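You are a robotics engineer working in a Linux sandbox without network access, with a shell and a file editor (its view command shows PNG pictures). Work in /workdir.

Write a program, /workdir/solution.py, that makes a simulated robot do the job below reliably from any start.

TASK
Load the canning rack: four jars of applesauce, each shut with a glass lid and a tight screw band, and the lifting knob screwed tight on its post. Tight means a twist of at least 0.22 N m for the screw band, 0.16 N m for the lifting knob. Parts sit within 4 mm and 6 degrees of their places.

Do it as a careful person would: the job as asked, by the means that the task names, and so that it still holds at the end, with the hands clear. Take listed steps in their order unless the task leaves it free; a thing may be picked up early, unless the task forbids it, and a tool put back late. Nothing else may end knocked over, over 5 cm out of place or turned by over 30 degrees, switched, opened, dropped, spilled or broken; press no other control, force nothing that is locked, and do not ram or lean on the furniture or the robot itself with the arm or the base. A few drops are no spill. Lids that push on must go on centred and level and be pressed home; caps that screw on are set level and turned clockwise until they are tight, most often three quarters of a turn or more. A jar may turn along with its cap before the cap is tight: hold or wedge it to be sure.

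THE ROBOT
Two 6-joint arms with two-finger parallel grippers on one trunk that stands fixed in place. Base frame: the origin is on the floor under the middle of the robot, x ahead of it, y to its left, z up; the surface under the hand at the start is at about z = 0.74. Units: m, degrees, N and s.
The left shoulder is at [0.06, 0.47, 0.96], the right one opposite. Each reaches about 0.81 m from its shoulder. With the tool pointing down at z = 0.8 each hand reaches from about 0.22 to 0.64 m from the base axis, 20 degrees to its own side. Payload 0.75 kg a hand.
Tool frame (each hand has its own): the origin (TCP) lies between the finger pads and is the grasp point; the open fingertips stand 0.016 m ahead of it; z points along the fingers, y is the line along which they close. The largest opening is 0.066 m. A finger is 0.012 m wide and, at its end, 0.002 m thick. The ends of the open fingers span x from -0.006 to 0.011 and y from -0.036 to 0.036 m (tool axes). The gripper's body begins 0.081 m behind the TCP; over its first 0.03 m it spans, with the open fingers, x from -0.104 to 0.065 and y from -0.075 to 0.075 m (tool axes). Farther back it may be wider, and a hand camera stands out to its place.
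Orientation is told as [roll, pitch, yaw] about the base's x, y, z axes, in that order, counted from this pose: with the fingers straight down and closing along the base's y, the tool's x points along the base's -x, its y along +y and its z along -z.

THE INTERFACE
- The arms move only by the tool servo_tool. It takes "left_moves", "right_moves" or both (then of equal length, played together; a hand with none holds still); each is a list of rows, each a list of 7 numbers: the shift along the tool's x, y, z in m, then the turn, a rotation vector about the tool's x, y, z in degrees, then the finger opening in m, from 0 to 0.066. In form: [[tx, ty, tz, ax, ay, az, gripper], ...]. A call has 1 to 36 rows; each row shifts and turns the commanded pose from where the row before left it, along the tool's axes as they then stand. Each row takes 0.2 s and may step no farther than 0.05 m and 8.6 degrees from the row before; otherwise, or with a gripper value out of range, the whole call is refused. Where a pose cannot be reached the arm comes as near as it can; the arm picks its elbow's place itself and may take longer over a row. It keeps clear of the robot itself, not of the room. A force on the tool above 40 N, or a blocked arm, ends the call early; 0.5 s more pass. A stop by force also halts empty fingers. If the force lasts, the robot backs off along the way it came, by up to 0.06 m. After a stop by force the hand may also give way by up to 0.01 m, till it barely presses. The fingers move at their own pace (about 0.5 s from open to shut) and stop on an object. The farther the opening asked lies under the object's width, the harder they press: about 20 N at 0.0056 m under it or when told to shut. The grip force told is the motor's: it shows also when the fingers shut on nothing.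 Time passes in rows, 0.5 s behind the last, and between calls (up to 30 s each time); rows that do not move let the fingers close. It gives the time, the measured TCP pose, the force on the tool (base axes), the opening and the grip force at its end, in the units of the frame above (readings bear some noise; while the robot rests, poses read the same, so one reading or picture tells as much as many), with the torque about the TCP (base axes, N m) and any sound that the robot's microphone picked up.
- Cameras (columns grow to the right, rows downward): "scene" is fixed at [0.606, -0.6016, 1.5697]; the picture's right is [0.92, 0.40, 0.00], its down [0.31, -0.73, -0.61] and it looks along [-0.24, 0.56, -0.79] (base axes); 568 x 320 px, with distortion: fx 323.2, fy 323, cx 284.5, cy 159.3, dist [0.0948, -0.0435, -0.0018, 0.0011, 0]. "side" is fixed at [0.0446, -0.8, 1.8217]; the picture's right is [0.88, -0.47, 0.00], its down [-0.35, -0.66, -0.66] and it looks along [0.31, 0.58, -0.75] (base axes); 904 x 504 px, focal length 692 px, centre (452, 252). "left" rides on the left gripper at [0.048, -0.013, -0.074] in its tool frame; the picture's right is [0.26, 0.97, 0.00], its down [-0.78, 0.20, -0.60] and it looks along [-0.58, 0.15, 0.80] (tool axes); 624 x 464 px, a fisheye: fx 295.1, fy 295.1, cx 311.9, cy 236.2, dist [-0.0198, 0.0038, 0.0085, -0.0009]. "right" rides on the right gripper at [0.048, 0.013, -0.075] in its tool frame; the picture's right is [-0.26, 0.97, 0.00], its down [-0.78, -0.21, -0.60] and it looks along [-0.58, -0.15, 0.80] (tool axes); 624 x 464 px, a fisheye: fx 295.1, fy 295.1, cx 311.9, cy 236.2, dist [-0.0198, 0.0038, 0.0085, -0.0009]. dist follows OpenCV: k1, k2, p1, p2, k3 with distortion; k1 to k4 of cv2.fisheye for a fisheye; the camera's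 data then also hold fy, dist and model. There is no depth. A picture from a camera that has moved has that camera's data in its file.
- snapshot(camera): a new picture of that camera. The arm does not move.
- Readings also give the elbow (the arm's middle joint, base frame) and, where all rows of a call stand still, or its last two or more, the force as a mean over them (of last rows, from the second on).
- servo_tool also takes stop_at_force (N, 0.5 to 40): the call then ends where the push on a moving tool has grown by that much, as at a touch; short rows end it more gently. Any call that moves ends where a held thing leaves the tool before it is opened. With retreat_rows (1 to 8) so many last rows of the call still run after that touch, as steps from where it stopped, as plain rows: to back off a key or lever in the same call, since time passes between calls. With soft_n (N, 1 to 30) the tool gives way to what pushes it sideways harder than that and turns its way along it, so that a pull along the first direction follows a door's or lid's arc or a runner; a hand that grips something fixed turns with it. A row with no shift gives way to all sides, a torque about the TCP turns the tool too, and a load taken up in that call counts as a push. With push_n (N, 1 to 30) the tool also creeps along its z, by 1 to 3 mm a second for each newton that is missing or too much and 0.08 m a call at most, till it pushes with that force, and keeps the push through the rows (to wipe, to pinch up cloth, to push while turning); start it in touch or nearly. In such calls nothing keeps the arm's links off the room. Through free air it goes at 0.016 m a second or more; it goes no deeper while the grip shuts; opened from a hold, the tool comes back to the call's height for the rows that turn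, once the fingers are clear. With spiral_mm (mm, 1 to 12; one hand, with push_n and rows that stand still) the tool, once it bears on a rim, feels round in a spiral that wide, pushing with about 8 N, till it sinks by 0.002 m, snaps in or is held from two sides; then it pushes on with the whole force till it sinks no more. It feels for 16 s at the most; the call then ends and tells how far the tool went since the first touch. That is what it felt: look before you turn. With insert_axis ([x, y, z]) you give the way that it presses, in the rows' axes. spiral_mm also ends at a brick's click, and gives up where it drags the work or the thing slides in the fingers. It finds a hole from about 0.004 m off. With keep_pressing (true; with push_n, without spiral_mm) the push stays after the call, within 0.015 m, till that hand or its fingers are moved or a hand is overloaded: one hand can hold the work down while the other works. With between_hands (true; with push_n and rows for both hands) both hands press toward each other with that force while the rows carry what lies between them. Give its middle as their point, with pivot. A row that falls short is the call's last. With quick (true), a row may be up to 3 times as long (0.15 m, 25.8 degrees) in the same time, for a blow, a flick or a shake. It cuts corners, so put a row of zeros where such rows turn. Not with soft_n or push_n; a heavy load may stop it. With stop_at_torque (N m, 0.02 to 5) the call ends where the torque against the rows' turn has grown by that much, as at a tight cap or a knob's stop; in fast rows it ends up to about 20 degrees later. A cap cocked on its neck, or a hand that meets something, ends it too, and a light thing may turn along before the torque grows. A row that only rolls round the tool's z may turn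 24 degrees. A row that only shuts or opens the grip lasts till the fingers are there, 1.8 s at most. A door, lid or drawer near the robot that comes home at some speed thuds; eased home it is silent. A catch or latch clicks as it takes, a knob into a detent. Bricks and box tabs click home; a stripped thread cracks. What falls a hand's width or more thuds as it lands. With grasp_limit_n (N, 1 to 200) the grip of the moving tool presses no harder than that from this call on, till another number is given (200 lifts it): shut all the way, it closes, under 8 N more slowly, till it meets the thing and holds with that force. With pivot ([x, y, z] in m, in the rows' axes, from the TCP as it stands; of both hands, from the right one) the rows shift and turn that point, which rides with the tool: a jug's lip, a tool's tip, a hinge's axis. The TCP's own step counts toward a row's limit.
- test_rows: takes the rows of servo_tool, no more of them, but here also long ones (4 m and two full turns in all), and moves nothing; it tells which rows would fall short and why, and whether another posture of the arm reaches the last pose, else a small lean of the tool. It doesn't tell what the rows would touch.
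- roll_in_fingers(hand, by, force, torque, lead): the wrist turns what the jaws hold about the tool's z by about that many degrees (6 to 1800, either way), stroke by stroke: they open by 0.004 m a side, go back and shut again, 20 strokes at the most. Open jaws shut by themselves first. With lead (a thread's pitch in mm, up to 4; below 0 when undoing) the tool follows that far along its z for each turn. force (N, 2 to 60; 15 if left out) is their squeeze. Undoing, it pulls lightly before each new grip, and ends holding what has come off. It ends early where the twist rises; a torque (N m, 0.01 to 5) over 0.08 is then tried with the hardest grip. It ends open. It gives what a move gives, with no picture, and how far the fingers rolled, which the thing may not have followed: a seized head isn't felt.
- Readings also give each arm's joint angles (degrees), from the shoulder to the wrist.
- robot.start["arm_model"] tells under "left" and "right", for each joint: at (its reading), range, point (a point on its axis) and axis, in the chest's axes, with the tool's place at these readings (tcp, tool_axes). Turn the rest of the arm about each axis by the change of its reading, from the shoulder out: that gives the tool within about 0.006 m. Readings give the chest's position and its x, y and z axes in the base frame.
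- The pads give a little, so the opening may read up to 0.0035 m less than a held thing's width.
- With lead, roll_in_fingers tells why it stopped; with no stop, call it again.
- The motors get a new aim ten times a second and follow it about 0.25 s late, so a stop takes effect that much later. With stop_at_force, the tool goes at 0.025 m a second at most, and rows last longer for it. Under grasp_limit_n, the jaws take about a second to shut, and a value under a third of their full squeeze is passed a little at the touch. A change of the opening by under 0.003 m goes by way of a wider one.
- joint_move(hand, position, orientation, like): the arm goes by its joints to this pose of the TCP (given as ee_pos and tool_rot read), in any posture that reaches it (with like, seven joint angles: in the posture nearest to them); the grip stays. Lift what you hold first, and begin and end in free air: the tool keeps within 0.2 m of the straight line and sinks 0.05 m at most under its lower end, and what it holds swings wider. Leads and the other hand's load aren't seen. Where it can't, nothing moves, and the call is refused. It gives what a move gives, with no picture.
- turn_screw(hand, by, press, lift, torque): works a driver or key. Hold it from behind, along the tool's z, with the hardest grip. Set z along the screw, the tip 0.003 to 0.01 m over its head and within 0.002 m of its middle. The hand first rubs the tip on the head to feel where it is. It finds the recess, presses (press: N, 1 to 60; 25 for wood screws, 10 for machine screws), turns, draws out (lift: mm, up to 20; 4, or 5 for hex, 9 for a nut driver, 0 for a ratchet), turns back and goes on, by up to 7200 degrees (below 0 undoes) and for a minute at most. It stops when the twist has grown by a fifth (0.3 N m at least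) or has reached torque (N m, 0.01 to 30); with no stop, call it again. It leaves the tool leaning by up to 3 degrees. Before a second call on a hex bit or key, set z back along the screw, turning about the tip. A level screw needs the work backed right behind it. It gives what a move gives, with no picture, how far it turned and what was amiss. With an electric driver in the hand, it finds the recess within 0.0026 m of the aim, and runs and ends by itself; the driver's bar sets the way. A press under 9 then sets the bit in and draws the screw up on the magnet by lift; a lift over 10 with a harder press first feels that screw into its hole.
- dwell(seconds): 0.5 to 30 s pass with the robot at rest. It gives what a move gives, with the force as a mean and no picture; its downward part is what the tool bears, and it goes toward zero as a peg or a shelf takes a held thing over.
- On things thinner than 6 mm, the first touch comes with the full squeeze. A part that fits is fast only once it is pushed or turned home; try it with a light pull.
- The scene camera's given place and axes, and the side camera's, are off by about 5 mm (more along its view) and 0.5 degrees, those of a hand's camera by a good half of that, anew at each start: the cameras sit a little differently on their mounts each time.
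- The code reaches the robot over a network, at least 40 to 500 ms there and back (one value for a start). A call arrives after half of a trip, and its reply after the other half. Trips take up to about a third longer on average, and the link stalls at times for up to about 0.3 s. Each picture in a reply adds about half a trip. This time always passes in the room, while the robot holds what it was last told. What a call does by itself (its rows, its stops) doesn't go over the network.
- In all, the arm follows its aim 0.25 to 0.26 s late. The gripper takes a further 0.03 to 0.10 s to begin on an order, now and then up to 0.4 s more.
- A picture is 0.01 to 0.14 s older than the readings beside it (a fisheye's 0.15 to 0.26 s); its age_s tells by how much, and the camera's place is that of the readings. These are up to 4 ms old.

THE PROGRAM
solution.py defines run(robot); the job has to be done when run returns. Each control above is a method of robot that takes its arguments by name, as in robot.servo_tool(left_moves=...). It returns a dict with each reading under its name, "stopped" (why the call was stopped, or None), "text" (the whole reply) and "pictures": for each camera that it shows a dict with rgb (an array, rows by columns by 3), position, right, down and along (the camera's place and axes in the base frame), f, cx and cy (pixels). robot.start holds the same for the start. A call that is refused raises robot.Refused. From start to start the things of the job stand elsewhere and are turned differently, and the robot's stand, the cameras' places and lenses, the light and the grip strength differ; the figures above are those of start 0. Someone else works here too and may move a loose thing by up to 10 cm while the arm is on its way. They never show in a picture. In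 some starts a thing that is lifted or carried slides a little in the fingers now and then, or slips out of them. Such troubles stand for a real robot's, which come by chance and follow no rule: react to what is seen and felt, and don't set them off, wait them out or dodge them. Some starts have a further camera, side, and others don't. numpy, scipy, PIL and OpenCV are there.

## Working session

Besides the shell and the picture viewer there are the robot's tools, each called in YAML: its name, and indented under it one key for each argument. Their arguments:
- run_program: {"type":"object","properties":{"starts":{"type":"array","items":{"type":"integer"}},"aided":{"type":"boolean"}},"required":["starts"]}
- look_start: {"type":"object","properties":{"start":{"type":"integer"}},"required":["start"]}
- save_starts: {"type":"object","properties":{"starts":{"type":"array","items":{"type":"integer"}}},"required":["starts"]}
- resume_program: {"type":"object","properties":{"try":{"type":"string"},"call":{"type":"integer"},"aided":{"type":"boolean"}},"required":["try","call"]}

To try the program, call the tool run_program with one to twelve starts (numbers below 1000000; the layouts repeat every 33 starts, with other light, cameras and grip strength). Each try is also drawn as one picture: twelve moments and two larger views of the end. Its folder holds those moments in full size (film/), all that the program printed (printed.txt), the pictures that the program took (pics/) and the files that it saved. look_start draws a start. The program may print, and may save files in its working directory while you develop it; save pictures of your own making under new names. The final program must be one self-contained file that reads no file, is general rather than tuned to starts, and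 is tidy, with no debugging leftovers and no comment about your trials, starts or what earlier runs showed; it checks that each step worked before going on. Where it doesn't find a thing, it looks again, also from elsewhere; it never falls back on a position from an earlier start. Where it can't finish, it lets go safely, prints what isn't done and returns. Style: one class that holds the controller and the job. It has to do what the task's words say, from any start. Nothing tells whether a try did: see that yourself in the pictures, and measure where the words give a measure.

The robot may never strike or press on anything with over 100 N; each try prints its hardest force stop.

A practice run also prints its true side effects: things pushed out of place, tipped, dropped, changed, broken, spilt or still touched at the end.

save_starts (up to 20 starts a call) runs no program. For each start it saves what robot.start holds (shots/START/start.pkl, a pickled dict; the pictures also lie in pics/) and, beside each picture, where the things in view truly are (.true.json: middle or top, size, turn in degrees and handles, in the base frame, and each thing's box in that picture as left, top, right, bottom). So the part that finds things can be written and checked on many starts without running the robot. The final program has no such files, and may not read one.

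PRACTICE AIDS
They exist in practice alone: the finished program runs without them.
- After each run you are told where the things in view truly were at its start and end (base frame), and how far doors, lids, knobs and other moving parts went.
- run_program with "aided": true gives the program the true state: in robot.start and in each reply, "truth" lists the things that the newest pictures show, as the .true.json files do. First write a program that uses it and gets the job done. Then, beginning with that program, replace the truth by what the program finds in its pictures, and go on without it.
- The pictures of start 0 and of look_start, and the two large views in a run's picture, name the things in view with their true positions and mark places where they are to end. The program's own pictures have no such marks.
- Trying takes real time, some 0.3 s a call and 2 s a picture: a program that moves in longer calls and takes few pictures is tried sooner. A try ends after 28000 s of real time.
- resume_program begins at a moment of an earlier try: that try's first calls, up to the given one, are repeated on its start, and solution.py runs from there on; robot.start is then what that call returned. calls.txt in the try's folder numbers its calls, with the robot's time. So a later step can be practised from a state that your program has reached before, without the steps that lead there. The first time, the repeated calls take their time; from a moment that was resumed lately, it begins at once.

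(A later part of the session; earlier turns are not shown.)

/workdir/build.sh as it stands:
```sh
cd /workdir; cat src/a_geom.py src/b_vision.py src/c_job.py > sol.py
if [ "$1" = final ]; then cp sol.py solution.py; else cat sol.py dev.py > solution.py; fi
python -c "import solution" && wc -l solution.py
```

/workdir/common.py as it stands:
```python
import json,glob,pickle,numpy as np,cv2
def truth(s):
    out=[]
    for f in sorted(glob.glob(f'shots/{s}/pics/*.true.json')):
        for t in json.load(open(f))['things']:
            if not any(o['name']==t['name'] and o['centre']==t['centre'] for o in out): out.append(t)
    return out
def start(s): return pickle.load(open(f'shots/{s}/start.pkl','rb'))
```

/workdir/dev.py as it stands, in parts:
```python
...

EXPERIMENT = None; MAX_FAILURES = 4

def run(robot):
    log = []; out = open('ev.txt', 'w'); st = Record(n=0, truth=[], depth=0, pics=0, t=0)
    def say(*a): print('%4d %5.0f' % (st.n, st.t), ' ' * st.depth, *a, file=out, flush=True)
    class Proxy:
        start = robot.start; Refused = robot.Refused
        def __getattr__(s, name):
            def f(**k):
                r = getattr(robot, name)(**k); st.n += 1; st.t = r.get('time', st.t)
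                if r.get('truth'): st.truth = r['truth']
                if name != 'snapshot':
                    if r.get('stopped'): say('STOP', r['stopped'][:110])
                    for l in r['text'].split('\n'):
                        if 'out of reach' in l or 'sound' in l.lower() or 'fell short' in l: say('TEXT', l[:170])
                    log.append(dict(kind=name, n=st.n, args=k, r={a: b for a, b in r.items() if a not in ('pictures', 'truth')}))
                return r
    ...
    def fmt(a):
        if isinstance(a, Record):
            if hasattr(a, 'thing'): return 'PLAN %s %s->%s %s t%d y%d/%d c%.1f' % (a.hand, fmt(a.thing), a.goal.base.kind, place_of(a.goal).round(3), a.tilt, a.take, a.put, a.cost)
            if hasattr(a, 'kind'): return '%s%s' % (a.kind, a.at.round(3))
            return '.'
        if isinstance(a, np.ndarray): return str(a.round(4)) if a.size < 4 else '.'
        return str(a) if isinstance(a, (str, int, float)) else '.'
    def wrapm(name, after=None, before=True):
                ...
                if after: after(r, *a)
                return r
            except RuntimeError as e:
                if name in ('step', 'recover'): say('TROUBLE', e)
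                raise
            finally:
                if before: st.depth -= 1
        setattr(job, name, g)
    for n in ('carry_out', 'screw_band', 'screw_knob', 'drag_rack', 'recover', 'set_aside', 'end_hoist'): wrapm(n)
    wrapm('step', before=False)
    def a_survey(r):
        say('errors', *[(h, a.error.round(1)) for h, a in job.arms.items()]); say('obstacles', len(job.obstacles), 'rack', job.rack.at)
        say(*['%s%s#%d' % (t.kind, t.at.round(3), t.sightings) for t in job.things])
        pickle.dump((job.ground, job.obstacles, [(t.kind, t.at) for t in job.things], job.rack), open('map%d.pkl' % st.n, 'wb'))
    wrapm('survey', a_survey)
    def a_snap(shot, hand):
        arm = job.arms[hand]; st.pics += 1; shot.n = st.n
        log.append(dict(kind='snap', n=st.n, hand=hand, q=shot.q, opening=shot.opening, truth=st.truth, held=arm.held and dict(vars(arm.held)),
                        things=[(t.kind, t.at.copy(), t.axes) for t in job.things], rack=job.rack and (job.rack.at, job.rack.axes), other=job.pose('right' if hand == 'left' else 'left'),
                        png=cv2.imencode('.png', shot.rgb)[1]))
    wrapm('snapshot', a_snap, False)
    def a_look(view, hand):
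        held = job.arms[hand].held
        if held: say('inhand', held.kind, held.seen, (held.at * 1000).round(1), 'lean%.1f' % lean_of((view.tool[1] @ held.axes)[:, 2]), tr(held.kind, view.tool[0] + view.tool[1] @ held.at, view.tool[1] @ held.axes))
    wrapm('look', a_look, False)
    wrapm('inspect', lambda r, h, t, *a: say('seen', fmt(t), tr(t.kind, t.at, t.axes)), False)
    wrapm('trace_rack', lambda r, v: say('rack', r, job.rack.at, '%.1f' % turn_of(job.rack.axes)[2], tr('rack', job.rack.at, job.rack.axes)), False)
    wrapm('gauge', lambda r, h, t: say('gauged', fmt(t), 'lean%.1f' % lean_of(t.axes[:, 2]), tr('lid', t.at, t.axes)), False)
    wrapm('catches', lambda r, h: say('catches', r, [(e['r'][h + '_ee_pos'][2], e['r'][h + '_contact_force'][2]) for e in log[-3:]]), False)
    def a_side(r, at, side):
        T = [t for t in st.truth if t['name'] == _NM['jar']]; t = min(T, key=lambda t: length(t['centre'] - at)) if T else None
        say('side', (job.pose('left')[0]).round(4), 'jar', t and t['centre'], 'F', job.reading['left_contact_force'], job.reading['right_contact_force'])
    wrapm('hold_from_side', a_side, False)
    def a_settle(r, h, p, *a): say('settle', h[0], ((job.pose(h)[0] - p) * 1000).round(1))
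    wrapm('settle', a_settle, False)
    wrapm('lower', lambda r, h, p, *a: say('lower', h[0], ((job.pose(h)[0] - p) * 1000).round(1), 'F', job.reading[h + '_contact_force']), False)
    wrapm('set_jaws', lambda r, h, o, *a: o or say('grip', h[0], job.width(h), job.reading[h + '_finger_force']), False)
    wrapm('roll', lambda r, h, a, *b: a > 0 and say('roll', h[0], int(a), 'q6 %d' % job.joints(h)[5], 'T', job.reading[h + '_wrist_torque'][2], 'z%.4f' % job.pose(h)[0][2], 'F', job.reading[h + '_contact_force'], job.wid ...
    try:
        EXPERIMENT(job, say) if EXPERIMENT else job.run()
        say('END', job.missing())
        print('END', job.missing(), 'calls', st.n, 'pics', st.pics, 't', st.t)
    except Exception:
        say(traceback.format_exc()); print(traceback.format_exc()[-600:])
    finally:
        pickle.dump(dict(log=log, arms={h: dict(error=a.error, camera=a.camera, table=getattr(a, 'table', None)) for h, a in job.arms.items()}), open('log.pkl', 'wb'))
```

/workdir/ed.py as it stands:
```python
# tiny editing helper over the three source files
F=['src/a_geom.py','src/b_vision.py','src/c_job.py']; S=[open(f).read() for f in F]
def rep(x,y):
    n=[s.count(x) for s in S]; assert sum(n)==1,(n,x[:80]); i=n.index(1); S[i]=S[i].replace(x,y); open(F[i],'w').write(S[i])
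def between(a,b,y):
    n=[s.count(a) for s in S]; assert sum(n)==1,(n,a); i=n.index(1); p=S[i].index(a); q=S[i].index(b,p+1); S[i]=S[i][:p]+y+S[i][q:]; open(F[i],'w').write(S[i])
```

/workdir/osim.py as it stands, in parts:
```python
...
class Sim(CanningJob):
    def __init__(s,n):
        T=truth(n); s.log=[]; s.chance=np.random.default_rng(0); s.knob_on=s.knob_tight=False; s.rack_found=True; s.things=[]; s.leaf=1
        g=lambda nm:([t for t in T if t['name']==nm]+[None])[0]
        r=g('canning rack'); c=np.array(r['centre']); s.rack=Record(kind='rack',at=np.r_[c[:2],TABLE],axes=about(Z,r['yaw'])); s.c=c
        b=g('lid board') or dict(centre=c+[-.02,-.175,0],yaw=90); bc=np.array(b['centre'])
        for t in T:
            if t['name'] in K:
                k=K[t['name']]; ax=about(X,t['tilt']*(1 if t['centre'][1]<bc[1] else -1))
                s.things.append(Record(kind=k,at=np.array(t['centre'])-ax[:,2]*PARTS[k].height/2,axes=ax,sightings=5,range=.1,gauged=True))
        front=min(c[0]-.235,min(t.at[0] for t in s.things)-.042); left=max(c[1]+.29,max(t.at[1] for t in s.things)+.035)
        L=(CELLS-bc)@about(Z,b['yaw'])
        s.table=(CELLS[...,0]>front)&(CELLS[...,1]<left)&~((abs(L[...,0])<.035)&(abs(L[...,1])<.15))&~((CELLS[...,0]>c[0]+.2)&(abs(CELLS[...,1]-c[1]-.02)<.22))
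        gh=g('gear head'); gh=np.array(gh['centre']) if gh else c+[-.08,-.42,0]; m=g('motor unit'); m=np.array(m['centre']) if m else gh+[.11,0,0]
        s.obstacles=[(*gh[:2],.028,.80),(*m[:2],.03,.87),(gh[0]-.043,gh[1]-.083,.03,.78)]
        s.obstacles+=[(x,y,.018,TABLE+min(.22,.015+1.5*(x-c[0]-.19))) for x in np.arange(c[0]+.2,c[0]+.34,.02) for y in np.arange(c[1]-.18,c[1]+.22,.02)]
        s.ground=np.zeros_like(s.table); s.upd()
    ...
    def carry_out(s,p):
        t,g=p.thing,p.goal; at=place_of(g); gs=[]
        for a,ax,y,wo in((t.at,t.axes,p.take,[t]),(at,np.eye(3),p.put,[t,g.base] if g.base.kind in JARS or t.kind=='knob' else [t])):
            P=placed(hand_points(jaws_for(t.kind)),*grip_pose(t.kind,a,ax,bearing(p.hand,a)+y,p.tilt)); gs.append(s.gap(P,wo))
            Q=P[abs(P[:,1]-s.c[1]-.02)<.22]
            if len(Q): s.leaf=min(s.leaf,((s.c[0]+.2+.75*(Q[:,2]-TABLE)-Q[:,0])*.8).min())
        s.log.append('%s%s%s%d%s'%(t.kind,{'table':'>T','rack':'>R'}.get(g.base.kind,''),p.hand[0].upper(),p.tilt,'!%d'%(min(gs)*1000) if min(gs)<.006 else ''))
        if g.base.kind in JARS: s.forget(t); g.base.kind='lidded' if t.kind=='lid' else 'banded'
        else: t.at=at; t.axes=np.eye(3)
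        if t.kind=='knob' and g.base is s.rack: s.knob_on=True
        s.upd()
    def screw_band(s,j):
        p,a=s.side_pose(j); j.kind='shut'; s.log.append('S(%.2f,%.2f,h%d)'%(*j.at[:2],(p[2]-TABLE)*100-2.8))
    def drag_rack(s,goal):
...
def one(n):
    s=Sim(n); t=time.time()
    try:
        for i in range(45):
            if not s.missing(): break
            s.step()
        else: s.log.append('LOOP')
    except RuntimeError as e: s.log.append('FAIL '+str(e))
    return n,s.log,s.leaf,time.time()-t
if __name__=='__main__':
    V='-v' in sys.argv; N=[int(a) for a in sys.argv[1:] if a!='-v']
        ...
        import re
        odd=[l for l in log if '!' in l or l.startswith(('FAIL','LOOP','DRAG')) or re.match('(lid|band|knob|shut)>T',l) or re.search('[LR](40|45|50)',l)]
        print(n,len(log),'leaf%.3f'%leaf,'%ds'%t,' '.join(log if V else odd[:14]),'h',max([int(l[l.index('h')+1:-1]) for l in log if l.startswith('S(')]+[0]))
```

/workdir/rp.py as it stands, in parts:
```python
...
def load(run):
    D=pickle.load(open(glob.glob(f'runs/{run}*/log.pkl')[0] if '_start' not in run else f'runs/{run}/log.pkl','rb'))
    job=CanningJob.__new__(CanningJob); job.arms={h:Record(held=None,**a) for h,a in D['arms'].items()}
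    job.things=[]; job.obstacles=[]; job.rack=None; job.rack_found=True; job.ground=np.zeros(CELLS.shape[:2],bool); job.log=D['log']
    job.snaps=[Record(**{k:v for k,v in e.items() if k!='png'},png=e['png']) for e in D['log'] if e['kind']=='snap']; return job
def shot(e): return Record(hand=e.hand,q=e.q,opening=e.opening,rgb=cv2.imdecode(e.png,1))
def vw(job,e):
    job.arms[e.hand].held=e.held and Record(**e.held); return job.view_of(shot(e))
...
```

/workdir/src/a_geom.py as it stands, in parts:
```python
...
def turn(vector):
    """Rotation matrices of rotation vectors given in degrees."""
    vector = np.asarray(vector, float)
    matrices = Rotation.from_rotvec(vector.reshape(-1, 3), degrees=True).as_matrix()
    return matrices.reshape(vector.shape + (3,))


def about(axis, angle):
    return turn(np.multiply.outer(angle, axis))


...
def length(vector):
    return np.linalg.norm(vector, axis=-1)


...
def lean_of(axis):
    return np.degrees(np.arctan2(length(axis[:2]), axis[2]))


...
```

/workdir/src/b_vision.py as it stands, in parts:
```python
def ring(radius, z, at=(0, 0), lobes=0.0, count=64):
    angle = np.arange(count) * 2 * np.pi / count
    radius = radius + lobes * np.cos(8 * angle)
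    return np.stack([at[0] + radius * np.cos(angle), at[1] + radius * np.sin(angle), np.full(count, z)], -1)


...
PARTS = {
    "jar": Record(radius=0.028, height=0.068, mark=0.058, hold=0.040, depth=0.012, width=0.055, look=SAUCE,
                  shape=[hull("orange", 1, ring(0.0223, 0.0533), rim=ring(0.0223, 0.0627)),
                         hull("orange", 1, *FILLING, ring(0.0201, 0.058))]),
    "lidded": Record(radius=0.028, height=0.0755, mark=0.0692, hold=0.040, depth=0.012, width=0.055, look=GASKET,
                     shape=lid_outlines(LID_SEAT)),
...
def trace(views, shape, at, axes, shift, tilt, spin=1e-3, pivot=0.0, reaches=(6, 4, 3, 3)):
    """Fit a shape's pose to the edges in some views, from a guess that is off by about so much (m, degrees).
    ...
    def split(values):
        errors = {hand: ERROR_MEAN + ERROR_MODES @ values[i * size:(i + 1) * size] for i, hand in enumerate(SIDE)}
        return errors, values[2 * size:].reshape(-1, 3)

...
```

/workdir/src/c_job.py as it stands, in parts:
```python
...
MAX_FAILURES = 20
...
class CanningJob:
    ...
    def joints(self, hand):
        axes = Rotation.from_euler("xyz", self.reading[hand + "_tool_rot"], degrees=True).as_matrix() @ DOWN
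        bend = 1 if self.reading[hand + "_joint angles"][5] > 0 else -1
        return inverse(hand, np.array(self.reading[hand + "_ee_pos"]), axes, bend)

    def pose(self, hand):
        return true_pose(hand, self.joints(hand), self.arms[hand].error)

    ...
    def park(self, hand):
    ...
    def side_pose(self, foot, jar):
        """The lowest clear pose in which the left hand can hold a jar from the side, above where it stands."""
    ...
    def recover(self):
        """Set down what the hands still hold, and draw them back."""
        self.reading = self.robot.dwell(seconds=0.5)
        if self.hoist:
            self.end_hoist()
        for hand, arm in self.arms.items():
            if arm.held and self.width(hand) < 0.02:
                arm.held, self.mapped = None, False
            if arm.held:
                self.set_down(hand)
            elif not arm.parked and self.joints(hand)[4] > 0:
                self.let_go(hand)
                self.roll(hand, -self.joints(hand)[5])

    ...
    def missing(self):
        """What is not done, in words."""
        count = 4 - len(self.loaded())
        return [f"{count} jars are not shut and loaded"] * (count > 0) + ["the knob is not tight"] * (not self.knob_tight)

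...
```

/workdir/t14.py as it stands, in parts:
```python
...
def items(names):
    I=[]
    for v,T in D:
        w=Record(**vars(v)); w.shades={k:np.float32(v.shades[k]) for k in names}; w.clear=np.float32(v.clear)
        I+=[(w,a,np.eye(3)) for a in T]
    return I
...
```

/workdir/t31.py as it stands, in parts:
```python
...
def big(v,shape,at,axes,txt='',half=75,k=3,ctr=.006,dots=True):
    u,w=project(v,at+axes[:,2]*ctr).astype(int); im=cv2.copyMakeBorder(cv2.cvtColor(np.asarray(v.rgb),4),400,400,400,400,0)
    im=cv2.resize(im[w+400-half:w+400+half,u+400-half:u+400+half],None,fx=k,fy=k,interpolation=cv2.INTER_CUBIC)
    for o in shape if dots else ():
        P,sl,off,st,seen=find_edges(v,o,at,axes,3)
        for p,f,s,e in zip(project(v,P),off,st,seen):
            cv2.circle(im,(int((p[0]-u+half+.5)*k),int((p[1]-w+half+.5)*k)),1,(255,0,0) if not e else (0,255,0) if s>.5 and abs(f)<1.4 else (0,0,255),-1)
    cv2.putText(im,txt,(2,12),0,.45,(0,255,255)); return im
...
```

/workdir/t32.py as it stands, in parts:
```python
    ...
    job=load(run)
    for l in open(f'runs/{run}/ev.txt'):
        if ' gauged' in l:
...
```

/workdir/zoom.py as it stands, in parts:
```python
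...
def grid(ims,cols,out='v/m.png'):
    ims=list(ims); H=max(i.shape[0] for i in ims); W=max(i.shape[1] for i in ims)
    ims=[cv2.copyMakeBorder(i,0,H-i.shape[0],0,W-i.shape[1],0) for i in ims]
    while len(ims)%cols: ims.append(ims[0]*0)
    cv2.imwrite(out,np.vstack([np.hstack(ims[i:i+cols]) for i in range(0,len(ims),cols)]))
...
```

```bash
cd /workdir; cat > e.py <<'EOF'
from ed import *
rep('''            elif not arm.parked and self.joints(hand)[4] > 0:
                self.let_go''','''            elif self.joints(hand)[4] < 0:
                self.park(hand)
            elif not arm.parked:
                self.let_go''')
s=open('dev.py').read()
def r(a,b):
    global s
    assert s.count(a)==1,a; s=s.replace(a,b)
r("EXPERIMENT = None; MAX_FAILURES = 4","EXPERIMENT = None; MAX_FAILURES = 6")
r("                r = getattr(robot, name)(**k); st.n += 1;","""                try: r = getattr(robot, name)(**k)
                except robot.Refused as e: say('REFUSED', name, str(e)[:200]); raise
                st.n += 1;""")
r("""            except RuntimeError as e:
                if name in ('step', 'recover'): say('TROUBLE', e)
""","""            except Exception as e:
                if name in ('step', 'recover'): say('TROUBLE', e if isinstance(e, RuntimeError) else traceback.format_exc()); st.troubles += 1
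""")
r("pics=0, t=0)","pics=0, t=0, troubles=0)")
r("'set_aside', 'end_hoist'): wrapm(n)","'set_aside', 'end_hoist', 'set_down', 'lose'): wrapm(n)")
r("""other=job.pose('right' if hand == 'left' else 'left'),
                        png=cv2.imencode('.png', shot.rgb)[1]))""","""other=job.pose('right' if hand == 'left' else 'left')))
        cv2.imwrite('s%04d.png' % st.n, shot.rgb)""")
r("wrapm('trace_rack', lambda r, v: say('rack', r, job","wrapm('check_rack', lambda r, v: say('rack', job")
r("    wrapm('set_jaws',","    wrapm('reach_down', lambda r, h, p, *a: say('down', h[0], ((job.pose(h)[0] - p) * 1000).round(1), 'F', job.reading[h + '_contact_force']), False)\n    wrapm('set_jaws',")
r("print('END', job.missing(), 'calls', st.n, 'pics', st.pics, 't', st.t)","print('END', job.missing(), 'calls', st.n, 'troubles', st.troubles)")
r("' c%.1f' % (","' c%.1f' % (") if False else None
r("a.take, a.put, a.cost)","a.take, a.put, a.cost) + ' BOLD' * a.bold")
r("""    wrapm('snapshot', a_snap, False)""","""    wrapm('snapshot', a_snap, False)
    def dump(*a): pickle.dump(dict(log=log, arms={h: dict(error=a.error, camera=a.camera, table=getattr(a, 'table', None)) for h, a in job.arms.items()}), open('log.pkl', 'wb'))
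    wrapm('recover', dump, False); wrapm('screw_band', dump, False)""")
s=s[:s.rindex("        pickle.dump(dict(log=log")]+"        dump()\n"
open('dev.py','w').write(s)
s=open('rp.py').read()
r("job.rack_found=True;","job.mapped=True; job.unease=0;")
r("""job.snaps=[Record(**{k:v for k,v in e.items() if k!='png'},png=e['png']) for e in D['log'] if e['kind']=='snap']; return job""","""job.snaps=[Record(**e,dir=f'runs/{run}') for e in D['log'] if e['kind']=='snap']; return job""")
r("rgb=cv2.imdecode(e.png,1))","rgb=cv2.imdecode(e.png,1) if hasattr(e,'png') else cv2.imread('%s/s%04d.png'%(e.dir,e.n)))")
open('rp.py','w').write(s)
s=open('osim.py').read()
r("s.rack_found=True;","s.mapped=True; s.unease=0;")
r("p,a=s.side_pose(j);","p,a=s.side_pose(j.at,j);")
r("""ax=about(X,t['tilt']*(1 if t['centre'][1]<bc[1] else -1))""","""l=(np.array(t['centre'])-bc)@about(Z,b['yaw']); d=about(Z,b['yaw'])@(X*np.sign(l[0]) if abs(l[0])-.035>abs(l[1])-.15 else Y*np.sign(l[1])); ax=about(np.cross(Z,d),t['tilt'])""")
r("'!%d'%(min(gs)*1000) if","'BOLD'*p.bold+'!%d'%(min(gs)*1000) if") if False else None
r("p.hand[0].upper(),p.tilt,","p.hand[0].upper(),p.tilt,'BOLD'*p.bold,"); r("'%s%s%s%d%s'","'%s%s%s%d%s%s'")
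r("if '!' in l or","if '!' in l or 'BOLD' in l or")
open('osim.py','w').write(s)
EOF
python e.py; sh build.sh; time python osim.py
```

```text
1739 solution.py
0 23 leaf0.093 1s shut>RL40 shut>RR40 DRAG0.13 knob>TR0 h 7
1 22 leaf0.042 2s knob>TL0 DRAG0.11 h 9
2 22 leaf0.083 2s DRAG0.09 h 9
3 22 leaf0.073 2s DRAG0.04 h 7
4 23 leaf0.041 3s shut>RR40 jar>TL40 knob>TR0 DRAG0.09 h 9
5 22 leaf0.064 2s DRAG0.02 h 12
6 23 leaf0.062 2s knob>TL0 DRAG0.09 h 9
7 24 leaf0.087 2s shut>RR50 jar>TL40 lidR60BOLD shut>TR0 DRAG0.16 knob>TR40 h 7
8 22 leaf0.103 1s DRAG0.04 h 12
9 22 leaf0.064 2s lidR45 knob>TL0 DRAG0.09 h 9
10 22 leaf0.081 1s jar>TL40 shut>RL50 bandR10BOLD!-6 DRAG0.05 h 7
11 22 leaf0.087 2s DRAG0.05 h 7
12 23 leaf0.087 3s shut>RR40 DRAG0.08 knob>TR0 h 7
13 22 leaf0.084 2s DRAG0.03 h 9
14 23 leaf0.075 1s shut>RR40 DRAG0.08 knob>TL15 h 7
15 23 leaf0.030 2s lidR40 lidR60BOLD bandR40 knob>TL0 DRAG0.04 h 9
16 22 leaf0.078 1s DRAG0.07 h 9
17 23 leaf0.082 2s DRAG0.05 knob>TL0 h 8
18 22 leaf0.046 1s DRAG0.04 h 9
19 22 leaf0.072 2s lidR40 DRAG0.04 h 9
20 22 leaf0.071 2s bandR40 DRAG0.03 h 7
21 22 leaf0.101 2s shut>RR40 shut>RL40 lidR45 DRAG0.13 h 8
22 22 leaf0.078 2s DRAG0.05 h 9
23 22 leaf0.090 2s shut>RL40 DRAG0.08 h 9
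24 23 leaf0.063 2s DRAG0.04 knob>TL0 h 9
25 22 leaf0.049 1s DRAG0.10 h 8
26 23 leaf0.083 1s shut>RR40 DRAG0.11 knob>TR0 h 7
27 21 leaf0.085 1s  h 9
28 22 leaf0.087 2s DRAG0.07 h 12
29 23 leaf0.100 3s DRAG0.08 knob>TL0 h 9
30 18 leaf0.045 2s FAIL no hand can take a band to its place h 7
31 22 leaf0.069 2s DRAG0.05 h 9
32 23 leaf0.083 1s shut>RL45 shut>RR50 bandR50BOLD knob>TL0 DRAG0.15 h 8
real	0m38.148s
user	1m13.838s
sys	0m0.272s
```

run_program:
  starts: [7,52]
  aided: true

```text
start 7: the program ran to its end; ended at 1895 s after 823 calls; force stops 0; side effects: none; picture: runs/030_start7/film.png
truly, at the start (base frame, m): canning rack middle [0.606, -0.051, 0.798], turned -89.0 degrees; preserving jar middle [0.578, 0.127, 0.774], turned 82.0 degrees; glass lid middle [0.371, -0.284, 0.746], turned -122.0 degrees; preserving jar middle [0.455, 0.204, 0.774], turned 66.0 degrees; glass lid middle [0.604, -0.23, 0.754], turned 160.0 degrees; preserving jar middle [0.706, 0.206, 0.774], turned -59.0 degrees; glass lid middle [0.423, -0.049, 0.746], turned 145.0 degrees; preserving jar middle [0.59, 0.212, 0.774], turned -108.0 degrees; glass lid middle [0.713, -0.238, 0.753], turned -166.0 degrees; screw band middle [0.386, -0.426, 0.75], turned 162.0 degrees; screw band middle [0.489, -0.336, 0.75], turned -38.0 degrees; screw band middle [0.581, -0.334, 0.75], turned 76.0 degrees; screw band middle [0.685, -0.346, 0.75], turned 35.0 degrees; lifting knob middle [0.454, 0.105, 0.757], turned -96.0 degrees; gear head middle [0.498, -0.435, 0.766], turned -90.0 degrees; lid board middle [0.558, -0.217, 0.744], turned 90.0 degrees
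truly, at the end (base frame, m): canning rack middle [0.457, -0.076, 0.798], turned -104.0 degrees; preserving jar middle [0.492, -0.133, 0.779], turned 59.0 degrees; glass lid middle [0.492, -0.133, 0.814], turned -129.0 degrees; preserving jar middle [0.423, -0.019, 0.779], turned 37.0 degrees; glass lid middle [0.401, -0.11, 0.814], turned -176.0 degrees; preserving jar middle [0.513, -0.042, 0.779], turned -82.0 degrees; glass lid middle [0.423, -0.018, 0.814], turned 163.0 degrees; preserving jar middle [0.401, -0.11, 0.779], turned -144.0 degrees; glass lid middle [0.514, -0.042, 0.814], turned 178.0 degrees; screw band middle [0.423, -0.019, 0.813], turned 111.0 degrees; screw band middle [0.492, -0.133, 0.813], turned -157.0 degrees; screw band middle [0.401, -0.11, 0.813], turned 51.0 degrees; screw band middle [0.513, -0.042, 0.813], turned 1.0 degrees; lifting knob middle [0.457, -0.076, 0.862], turned -74.0 degrees; gear head middle [0.498, -0.435, 0.766], turned -90.0 degrees; mashing paddle middle [0.455, -0.518, 0.757], turned 110.0 degrees
END [] calls 823 troubles 1

start 52: the program ran to its end; ended at 1743 s after 745 calls; force stops 0; side effects: none; picture: runs/030_start52/film.png
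truly, at the start (base frame, m): canning rack middle [0.486, 0.048, 0.798], turned -88.0 degrees; preserving jar middle [0.324, 0.279, 0.774], turned 164.0 degrees; glass lid middle [0.612, -0.151, 0.753], turned 133.0 degrees; preserving jar middle [0.325, 0.153, 0.774], turned 115.0 degrees; glass lid middle [0.421, -0.133, 0.754], turned -93.0 degrees; preserving jar middle [0.594, 0.252, 0.774], turned -6.0 degrees; glass lid middle [0.338, -0.124, 0.754], turned -170.0 degrees; preserving jar middle [0.487, 0.268, 0.774], turned 53.0 degrees; glass lid middle [0.313, 0.025, 0.746], turned 16.0 degrees; screw band middle [0.301, -0.296, 0.75], turned 90.0 degrees; screw band middle [0.328, -0.213, 0.75], turned 92.0 degrees; screw band middle [0.454, -0.216, 0.75], turned 71.0 degrees; screw band middle [0.681, -0.254, 0.75], turned -52.0 degrees; lifting knob middle [0.583, 0.328, 0.757], turned -95.0 degrees; motor unit middle [0.508, -0.33, 0.8], turned -90.0 degrees; gear head middle [0.398, -0.335, 0.766], turned -90.0 degrees
truly, at the end (base frame, m): canning rack middle [0.455, 0.079, 0.798], turned -91.0 degrees; preserving jar middle [0.406, 0.033, 0.779], turned 140.0 degrees; glass lid middle [0.408, 0.128, 0.814], turned 143.0 degrees; preserving jar middle [0.501, 0.03, 0.779], turned 115.0 degrees; glass lid middle [0.501, 0.029, 0.814], turned -57.0 degrees; preserving jar middle [0.408, 0.127, 0.779], turned -31.0 degrees; glass lid middle [0.504, 0.125, 0.814], turned -163.0 degrees; preserving jar middle [0.503, 0.124, 0.779], turned 11.0 degrees; glass lid middle [0.406, 0.033, 0.814], turned 20.0 degrees; screw band middle [0.503, 0.124, 0.813], turned -25.0 degrees; screw band middle [0.406, 0.033, 0.813], turned -22.0 degrees; screw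 band middle [0.501, 0.03, 0.813], turned 9.0 degrees; screw band middle [0.408, 0.127, 0.813], turned -26.0 degrees; lifting knob middle [0.455, 0.079, 0.862], turned -153.0 degrees; mashing paddle middle [0.355, -0.418, 0.757], turned 110.0 degrees; gear head middle [0.398, -0.335, 0.766], turned -90.0 degrees
END [] calls 745 troubles 1
```

```bash
cd /workdir; for r in 030_start7 030_start52; do echo == $r; grep -n "TROUBLE\|lose\|REFUSED\|STOP.*force\|TEXT\|gauged\|survey\|BOLD\|set_down" runs/$r/ev.txt | cut -c1-170; done
```

```text
== 030_start7
1:   0     0  survey
15:  67   167   gauged lid[ 0.423 -0.05   0.74 ] lean0.0 err[ 0.5 -0.6  0.5] tilt0
79: 204   478   gauged lid[ 0.37  -0.285  0.74 ] lean0.0 err[-0.8 -1.   0.5] tilt0
146: 354   822   gauged lid[ 0.604 -0.231  0.748] lean0.0 err[-0.3 -1.   0.5] tilt0
210: 499  1155  TROUBLE no lid is in sight
212: 503  1161  survey
213: 537  1227   lose lid[ 0.358 -0.145  0.743]
217: 537  1227  carry_out PLAN right lid[ 0.709 -0.238  0.745]->jar [ 0.387 -0.051  0.803] t60 y-10/-70 c12.8 BOLD
218: 544  1253   gauged lid[ 0.71  -0.238  0.748] lean24.0 err[-0.5  0.1  0.6] tilt23
219: 544  1253  carry_out PLAN right lid[ 0.71  -0.238  0.748]->jar [ 0.387 -0.051  0.803] t60 y0/-70 c12.5 BOLD
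== 030_start52
1:   0     0  survey
15:  66   165   gauged lid[ 0.423 -0.133  0.748] lean0.0 err[ 2.1 -0.4  0.5] tilt0
84: 214   512   gauged lid[0.314 0.023 0.74 ] lean0.0 err[ 1.1 -1.6  0.5] tilt0
150: 352   826   gauged lid[ 0.34  -0.126  0.748] lean0.0 err[ 2.  -0.6  0.5] tilt0
214: 493  1163   gauged lid[ 0.609 -0.155  0.751] lean34.2 err[ 0.4 -4.9  3. ] tilt26
220: 500  1177  TROUBLE stopped in row 4 (right hand): the held thing left the tool; the commanded pose is now the measured one
223: 504  1183  survey
228: 547  1280   gauged lid[ 0.616 -0.148  0.745] lean14.0 err[ 0.6 -0.4 -1.1] tilt19
```

View /workdir/runs/030_start7/film.png

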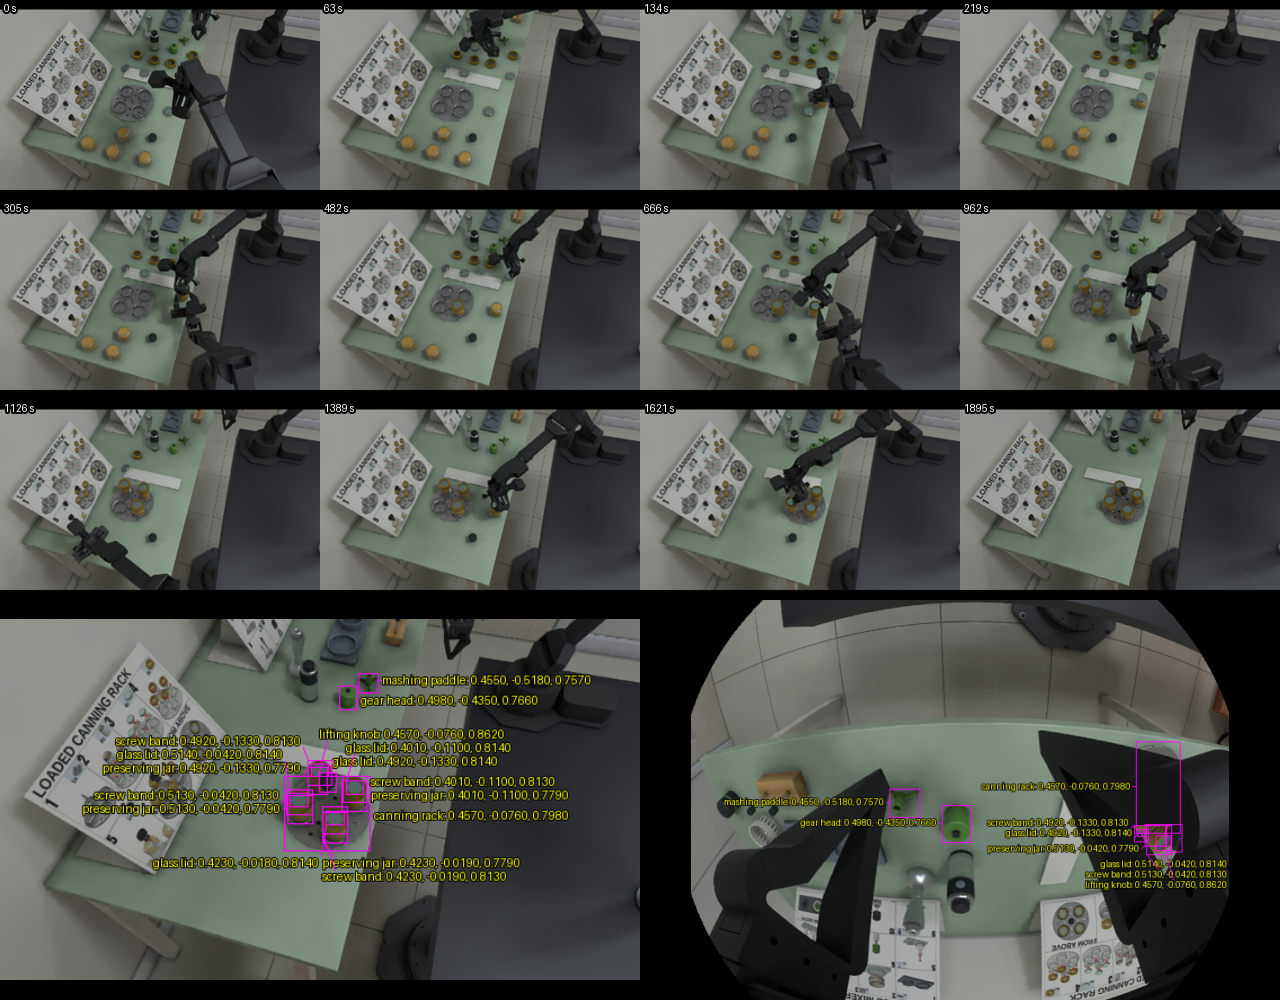

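```bash
cd /workdir; sed -n 212,245p runs/030_start52/ev.txt | cut -c1-170; cat t31.py | head -12; cat > t39.py <<'EOF'
from rp import *
from t31 import big
ims=[]
for a in sys.argv[1:]:
    run,ns=a.split(':'); job=load(run)
    for n in map(int,ns.split(',')):
        S=[e for e in job.snaps if e.n<=n][-3:]; V=[vw(job,e) for e in S]
        l=[l for l in open(f'runs/{run}/ev.txt') if ' gauged' in l and int(l[:4])==n][0]; xy=np.array([float(x) for x in l[l.index('[')+1:l.index(']')].split()])
        th=[x for x in S[-1].things if x[0]=='lid' and length(x[1][:2]-xy[:2])<.02][0]
        part=PARTS['lid']; mark=th[1]+part.mark*th[2][:,2]; print(l[:100],th[1],lean_of(th[2][:,2]),[(t['centre'],t['tilt']) for t in S[-1].truth if 'glass' in t['name'] and length(t['centre']-xy)<.03])
        for v in V:
            fits=[trace([v],[part.shape[0]],mark-part.mark*axes[:,2],axes,.01,20,pivot=part.mark,reaches=(16,10,6,4,3,3)) for axes in (np.eye(3),*turn(ring(25,0,count=4)))]
            f=max(fits,key=lambda f:f.score); print([round(x.score,2) for x in fits],f.seen,v.eye,f.at,f.axes[:,2])
            ims.append(big(v,part.shape[:1],f.at,f.axes,'%d %.2f'%(n,f.score),k=2.5))
grid(ims,3)
EOF
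python t39.py 030_start52:493,547
```

```text
 484  1142   seen jar[ 0.3   -0.002  0.74 ] err[ 2.  -0.9  0.2] tilt0
 484  1142  carry_out PLAN right lid[ 0.611 -0.15   0.745]->jar [ 0.3   -0.002  0.803] t40 y0/-20 c7.9
 493  1163   gauged lid[ 0.609 -0.155  0.751] lean34.2 err[ 0.4 -4.9  3. ] tilt26
 493  1163  carry_out PLAN right lid[ 0.609 -0.155  0.751]->jar [ 0.3   -0.002  0.803] t50 y0/60 c9.9
 496  1170   settle r [-0.4 -0.2  0.1]
 498  1174   down r [ 0.7 -0.   1. ] F [3.6, 1.8, -0.3]
 499  1175   grip r 0.0461 18.5
 500  1177   STOP stopped in row 4 (right hand): the held thing left the tool; the commanded pose is now the measured one
 500  1177  TROUBLE stopped in row 4 (right hand): the held thing left the tool; the commanded pose is now the measured one
 500  1177  recover
 504  1183   roll r 10 q6 0 T -0.02 z0.8064 F [2.3, 0.5, -1.8] 0.0655 False
 504  1183  survey
 538  1248   errors ('left', array([ 0.7, -1. ,  0.6, -1.3, -0.1, -3.7, -0. , -0.2, -1.1, -0. , -0.2])) ('right', array([ 0.7, -0.9,  0.1, -2.2, -1.9,  1.9, -7.9,  2.1, -
 538  1248   obstacles 393 rack [0.4882 0.0481 0.74  ]
 538  1248   knob[0.584 0.329 0.74 ]#17 band[ 0.684 -0.254  0.74 ]#9 shut[0.535 0.005 0.745]#13 shut[ 0.438 -0.001  0.745]#15 shut[0.533 0.097 0.745]#9 jar[ 0.3   -0.002 
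 538  1248  carry_out PLAN right lid[ 0.617 -0.147  0.744]->jar [ 0.3   -0.002  0.803] t40 y10/-20 c7.1
 547  1280   gauged lid[ 0.616 -0.148  0.745] lean14.0 err[ 0.6 -0.4 -1.1] tilt19
 547  1280  carry_out PLAN right lid[ 0.616 -0.148  0.745]->jar [ 0.3   -0.002  0.803] t35 y10/-10 c6.6
 550  1287   settle r [ 0.  -0.1 -0.3]
 552  1290   down r [ 1.2 -0.6  1.4] F [8.9, 3.9, -1.1]
 553  1292   grip r 0.0472 17.4
 555  1300   inhand lid True [11.4 -0.2 20.6] lean5.5 err[ 0.3 -0.8 -1.6] tilt5
 555  1300   seen jar[ 0.299 -0.001  0.74 ] err[ 0.5 -0.3 -0.1] tilt0
 557  1306   settle r [ 0.4 -0.3  1.2]
 558  1308   lower r [-1.1 -0.5 -1.6] F [-0.6, -0.3, -0.8]
 564  1317   seen lidded[ 0.298 -0.001  0.74 ] err[ 0.4 -0.5 -0.1] tilt0
 564  1317  carry_out PLAN right band[ 0.684 -0.254  0.74 ]->lidded [ 0.298 -0.001  0.802] t30 y0/0 c5.0
 567  1324   seen band[ 0.683 -0.254  0.741] err[2.4 0.3 1.1] tilt0
 570  1332   settle r [-0.3 -0.2 -1.4]
 572  1336   down r [1.6 0.  1. ] F [-4.2, -1.3, -0.2]
 573  1337   grip r 0.0558 23.0
 575  1345   inhand band True [12.3 -0.7 18.5] lean0.7 err[ 0.4 -0.8 -1.6] tilt1
 575  1345   seen lidded[ 0.299 -0.001  0.74 ] err[ 1.  -0.4 -0.1] tilt0
 579  1355   settle r [-0.5  0.   0.4]
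from rp import *
def big(v,shape,at,axes,txt='',half=75,k=3,ctr=.006,dots=True):
    u,w=project(v,at+axes[:,2]*ctr).astype(int); im=cv2.copyMakeBorder(cv2.cvtColor(np.asarray(v.rgb),4),400,400,400,400,0)
    im=cv2.resize(im[w+400-half:w+400+half,u+400-half:u+400+half],None,fx=k,fy=k,interpolation=cv2.INTER_CUBIC)
    for o in shape if dots else ():
        P,sl,off,st,seen=find_edges(v,o,at,axes,3)
        for p,f,s,e in zip(project(v,P),off,st,seen):
            cv2.circle(im,(int((p[0]-u+half+.5)*k),int((p[1]-w+half+.5)*k)),1,(255,0,0) if not e else (0,255,0) if s>.5 and abs(f)<1.4 else (0,0,255),-1)
    cv2.putText(im,txt,(2,12),0,.45,(0,255,255)); return im
if __name__=='__main__':
  job=load('029_start33'); ims=[]
  for ns,xy in (((446,448,450,457),(.36,-.335)),((290,292,294,299),(.357,-.132))):
 493  1163   gauged lid[ 0.609 -0.155  0.751] lean34.2 err[ 0.4 -4.9  3. ] tilt26
 [ 0.614  -0.1468  0.7415] 22.75862246463486 [([0.612, -0.151, 0.753], 26)]
[np.float64(0.57), np.float64(0.48), np.float64(0.63), np.float64(0.59), np.float64(0.31)] 1.0 [ 0.5114 -0.1219  0.8702] [ 0.6099 -0.1494  0.741 ] [ 0.6072 -0.0629  0.7921]
[np.float64(0.85), np.float64(0.89), np.float64(0.84), np.float64(0.85), np.float64(0.6)] 1.0 [ 0.573  -0.2338  0.8782] [ 0.6112 -0.1499  0.7462] [ 0.3469 -0.0159  0.9378]
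[np.float64(0.85), np.float64(0.81), np.float64(0.85), np.float64(0.86), np.float64(0.84)] 1.0 [ 0.5458 -0.1742  0.8847] [ 0.6092 -0.1515  0.7485] [ 0.3693 -0.0078  0.9293]
 547  1280   gauged lid[ 0.616 -0.148  0.745] lean14.0 err[ 0.6 -0.4 -1.1] tilt19
 [ 0.6177 -0.1463  0.7442] 17.857251355306968 [([0.617, -0.148, 0.752], 19)]
[np.float64(0.67), np.float64(0.69), np.float64(0.7), np.float64(0.43), np.float64(0.45)] 1.0 [ 0.5122 -0.1222  0.9226] [ 0.615 -0.147  0.747] [0.2939 0.0586 0.954 ]
[np.float64(0.88), np.float64(0.9), np.float64(0.88), np.float64(0.86), np.float64(0.62)] 1.0 [ 0.5725 -0.2346  0.8716] [ 0.6159 -0.1484  0.7465] [ 0.2188 -0.0033  0.9758]
[np.float64(0.73), np.float64(0.78), np.float64(0.74), np.float64(0.72), np.float64(0.5)] 1.0 [ 0.5436 -0.1763  0.915 ] [ 0.6148 -0.1485  0.748 ] [ 0.2626 -0.074   0.9621]
```

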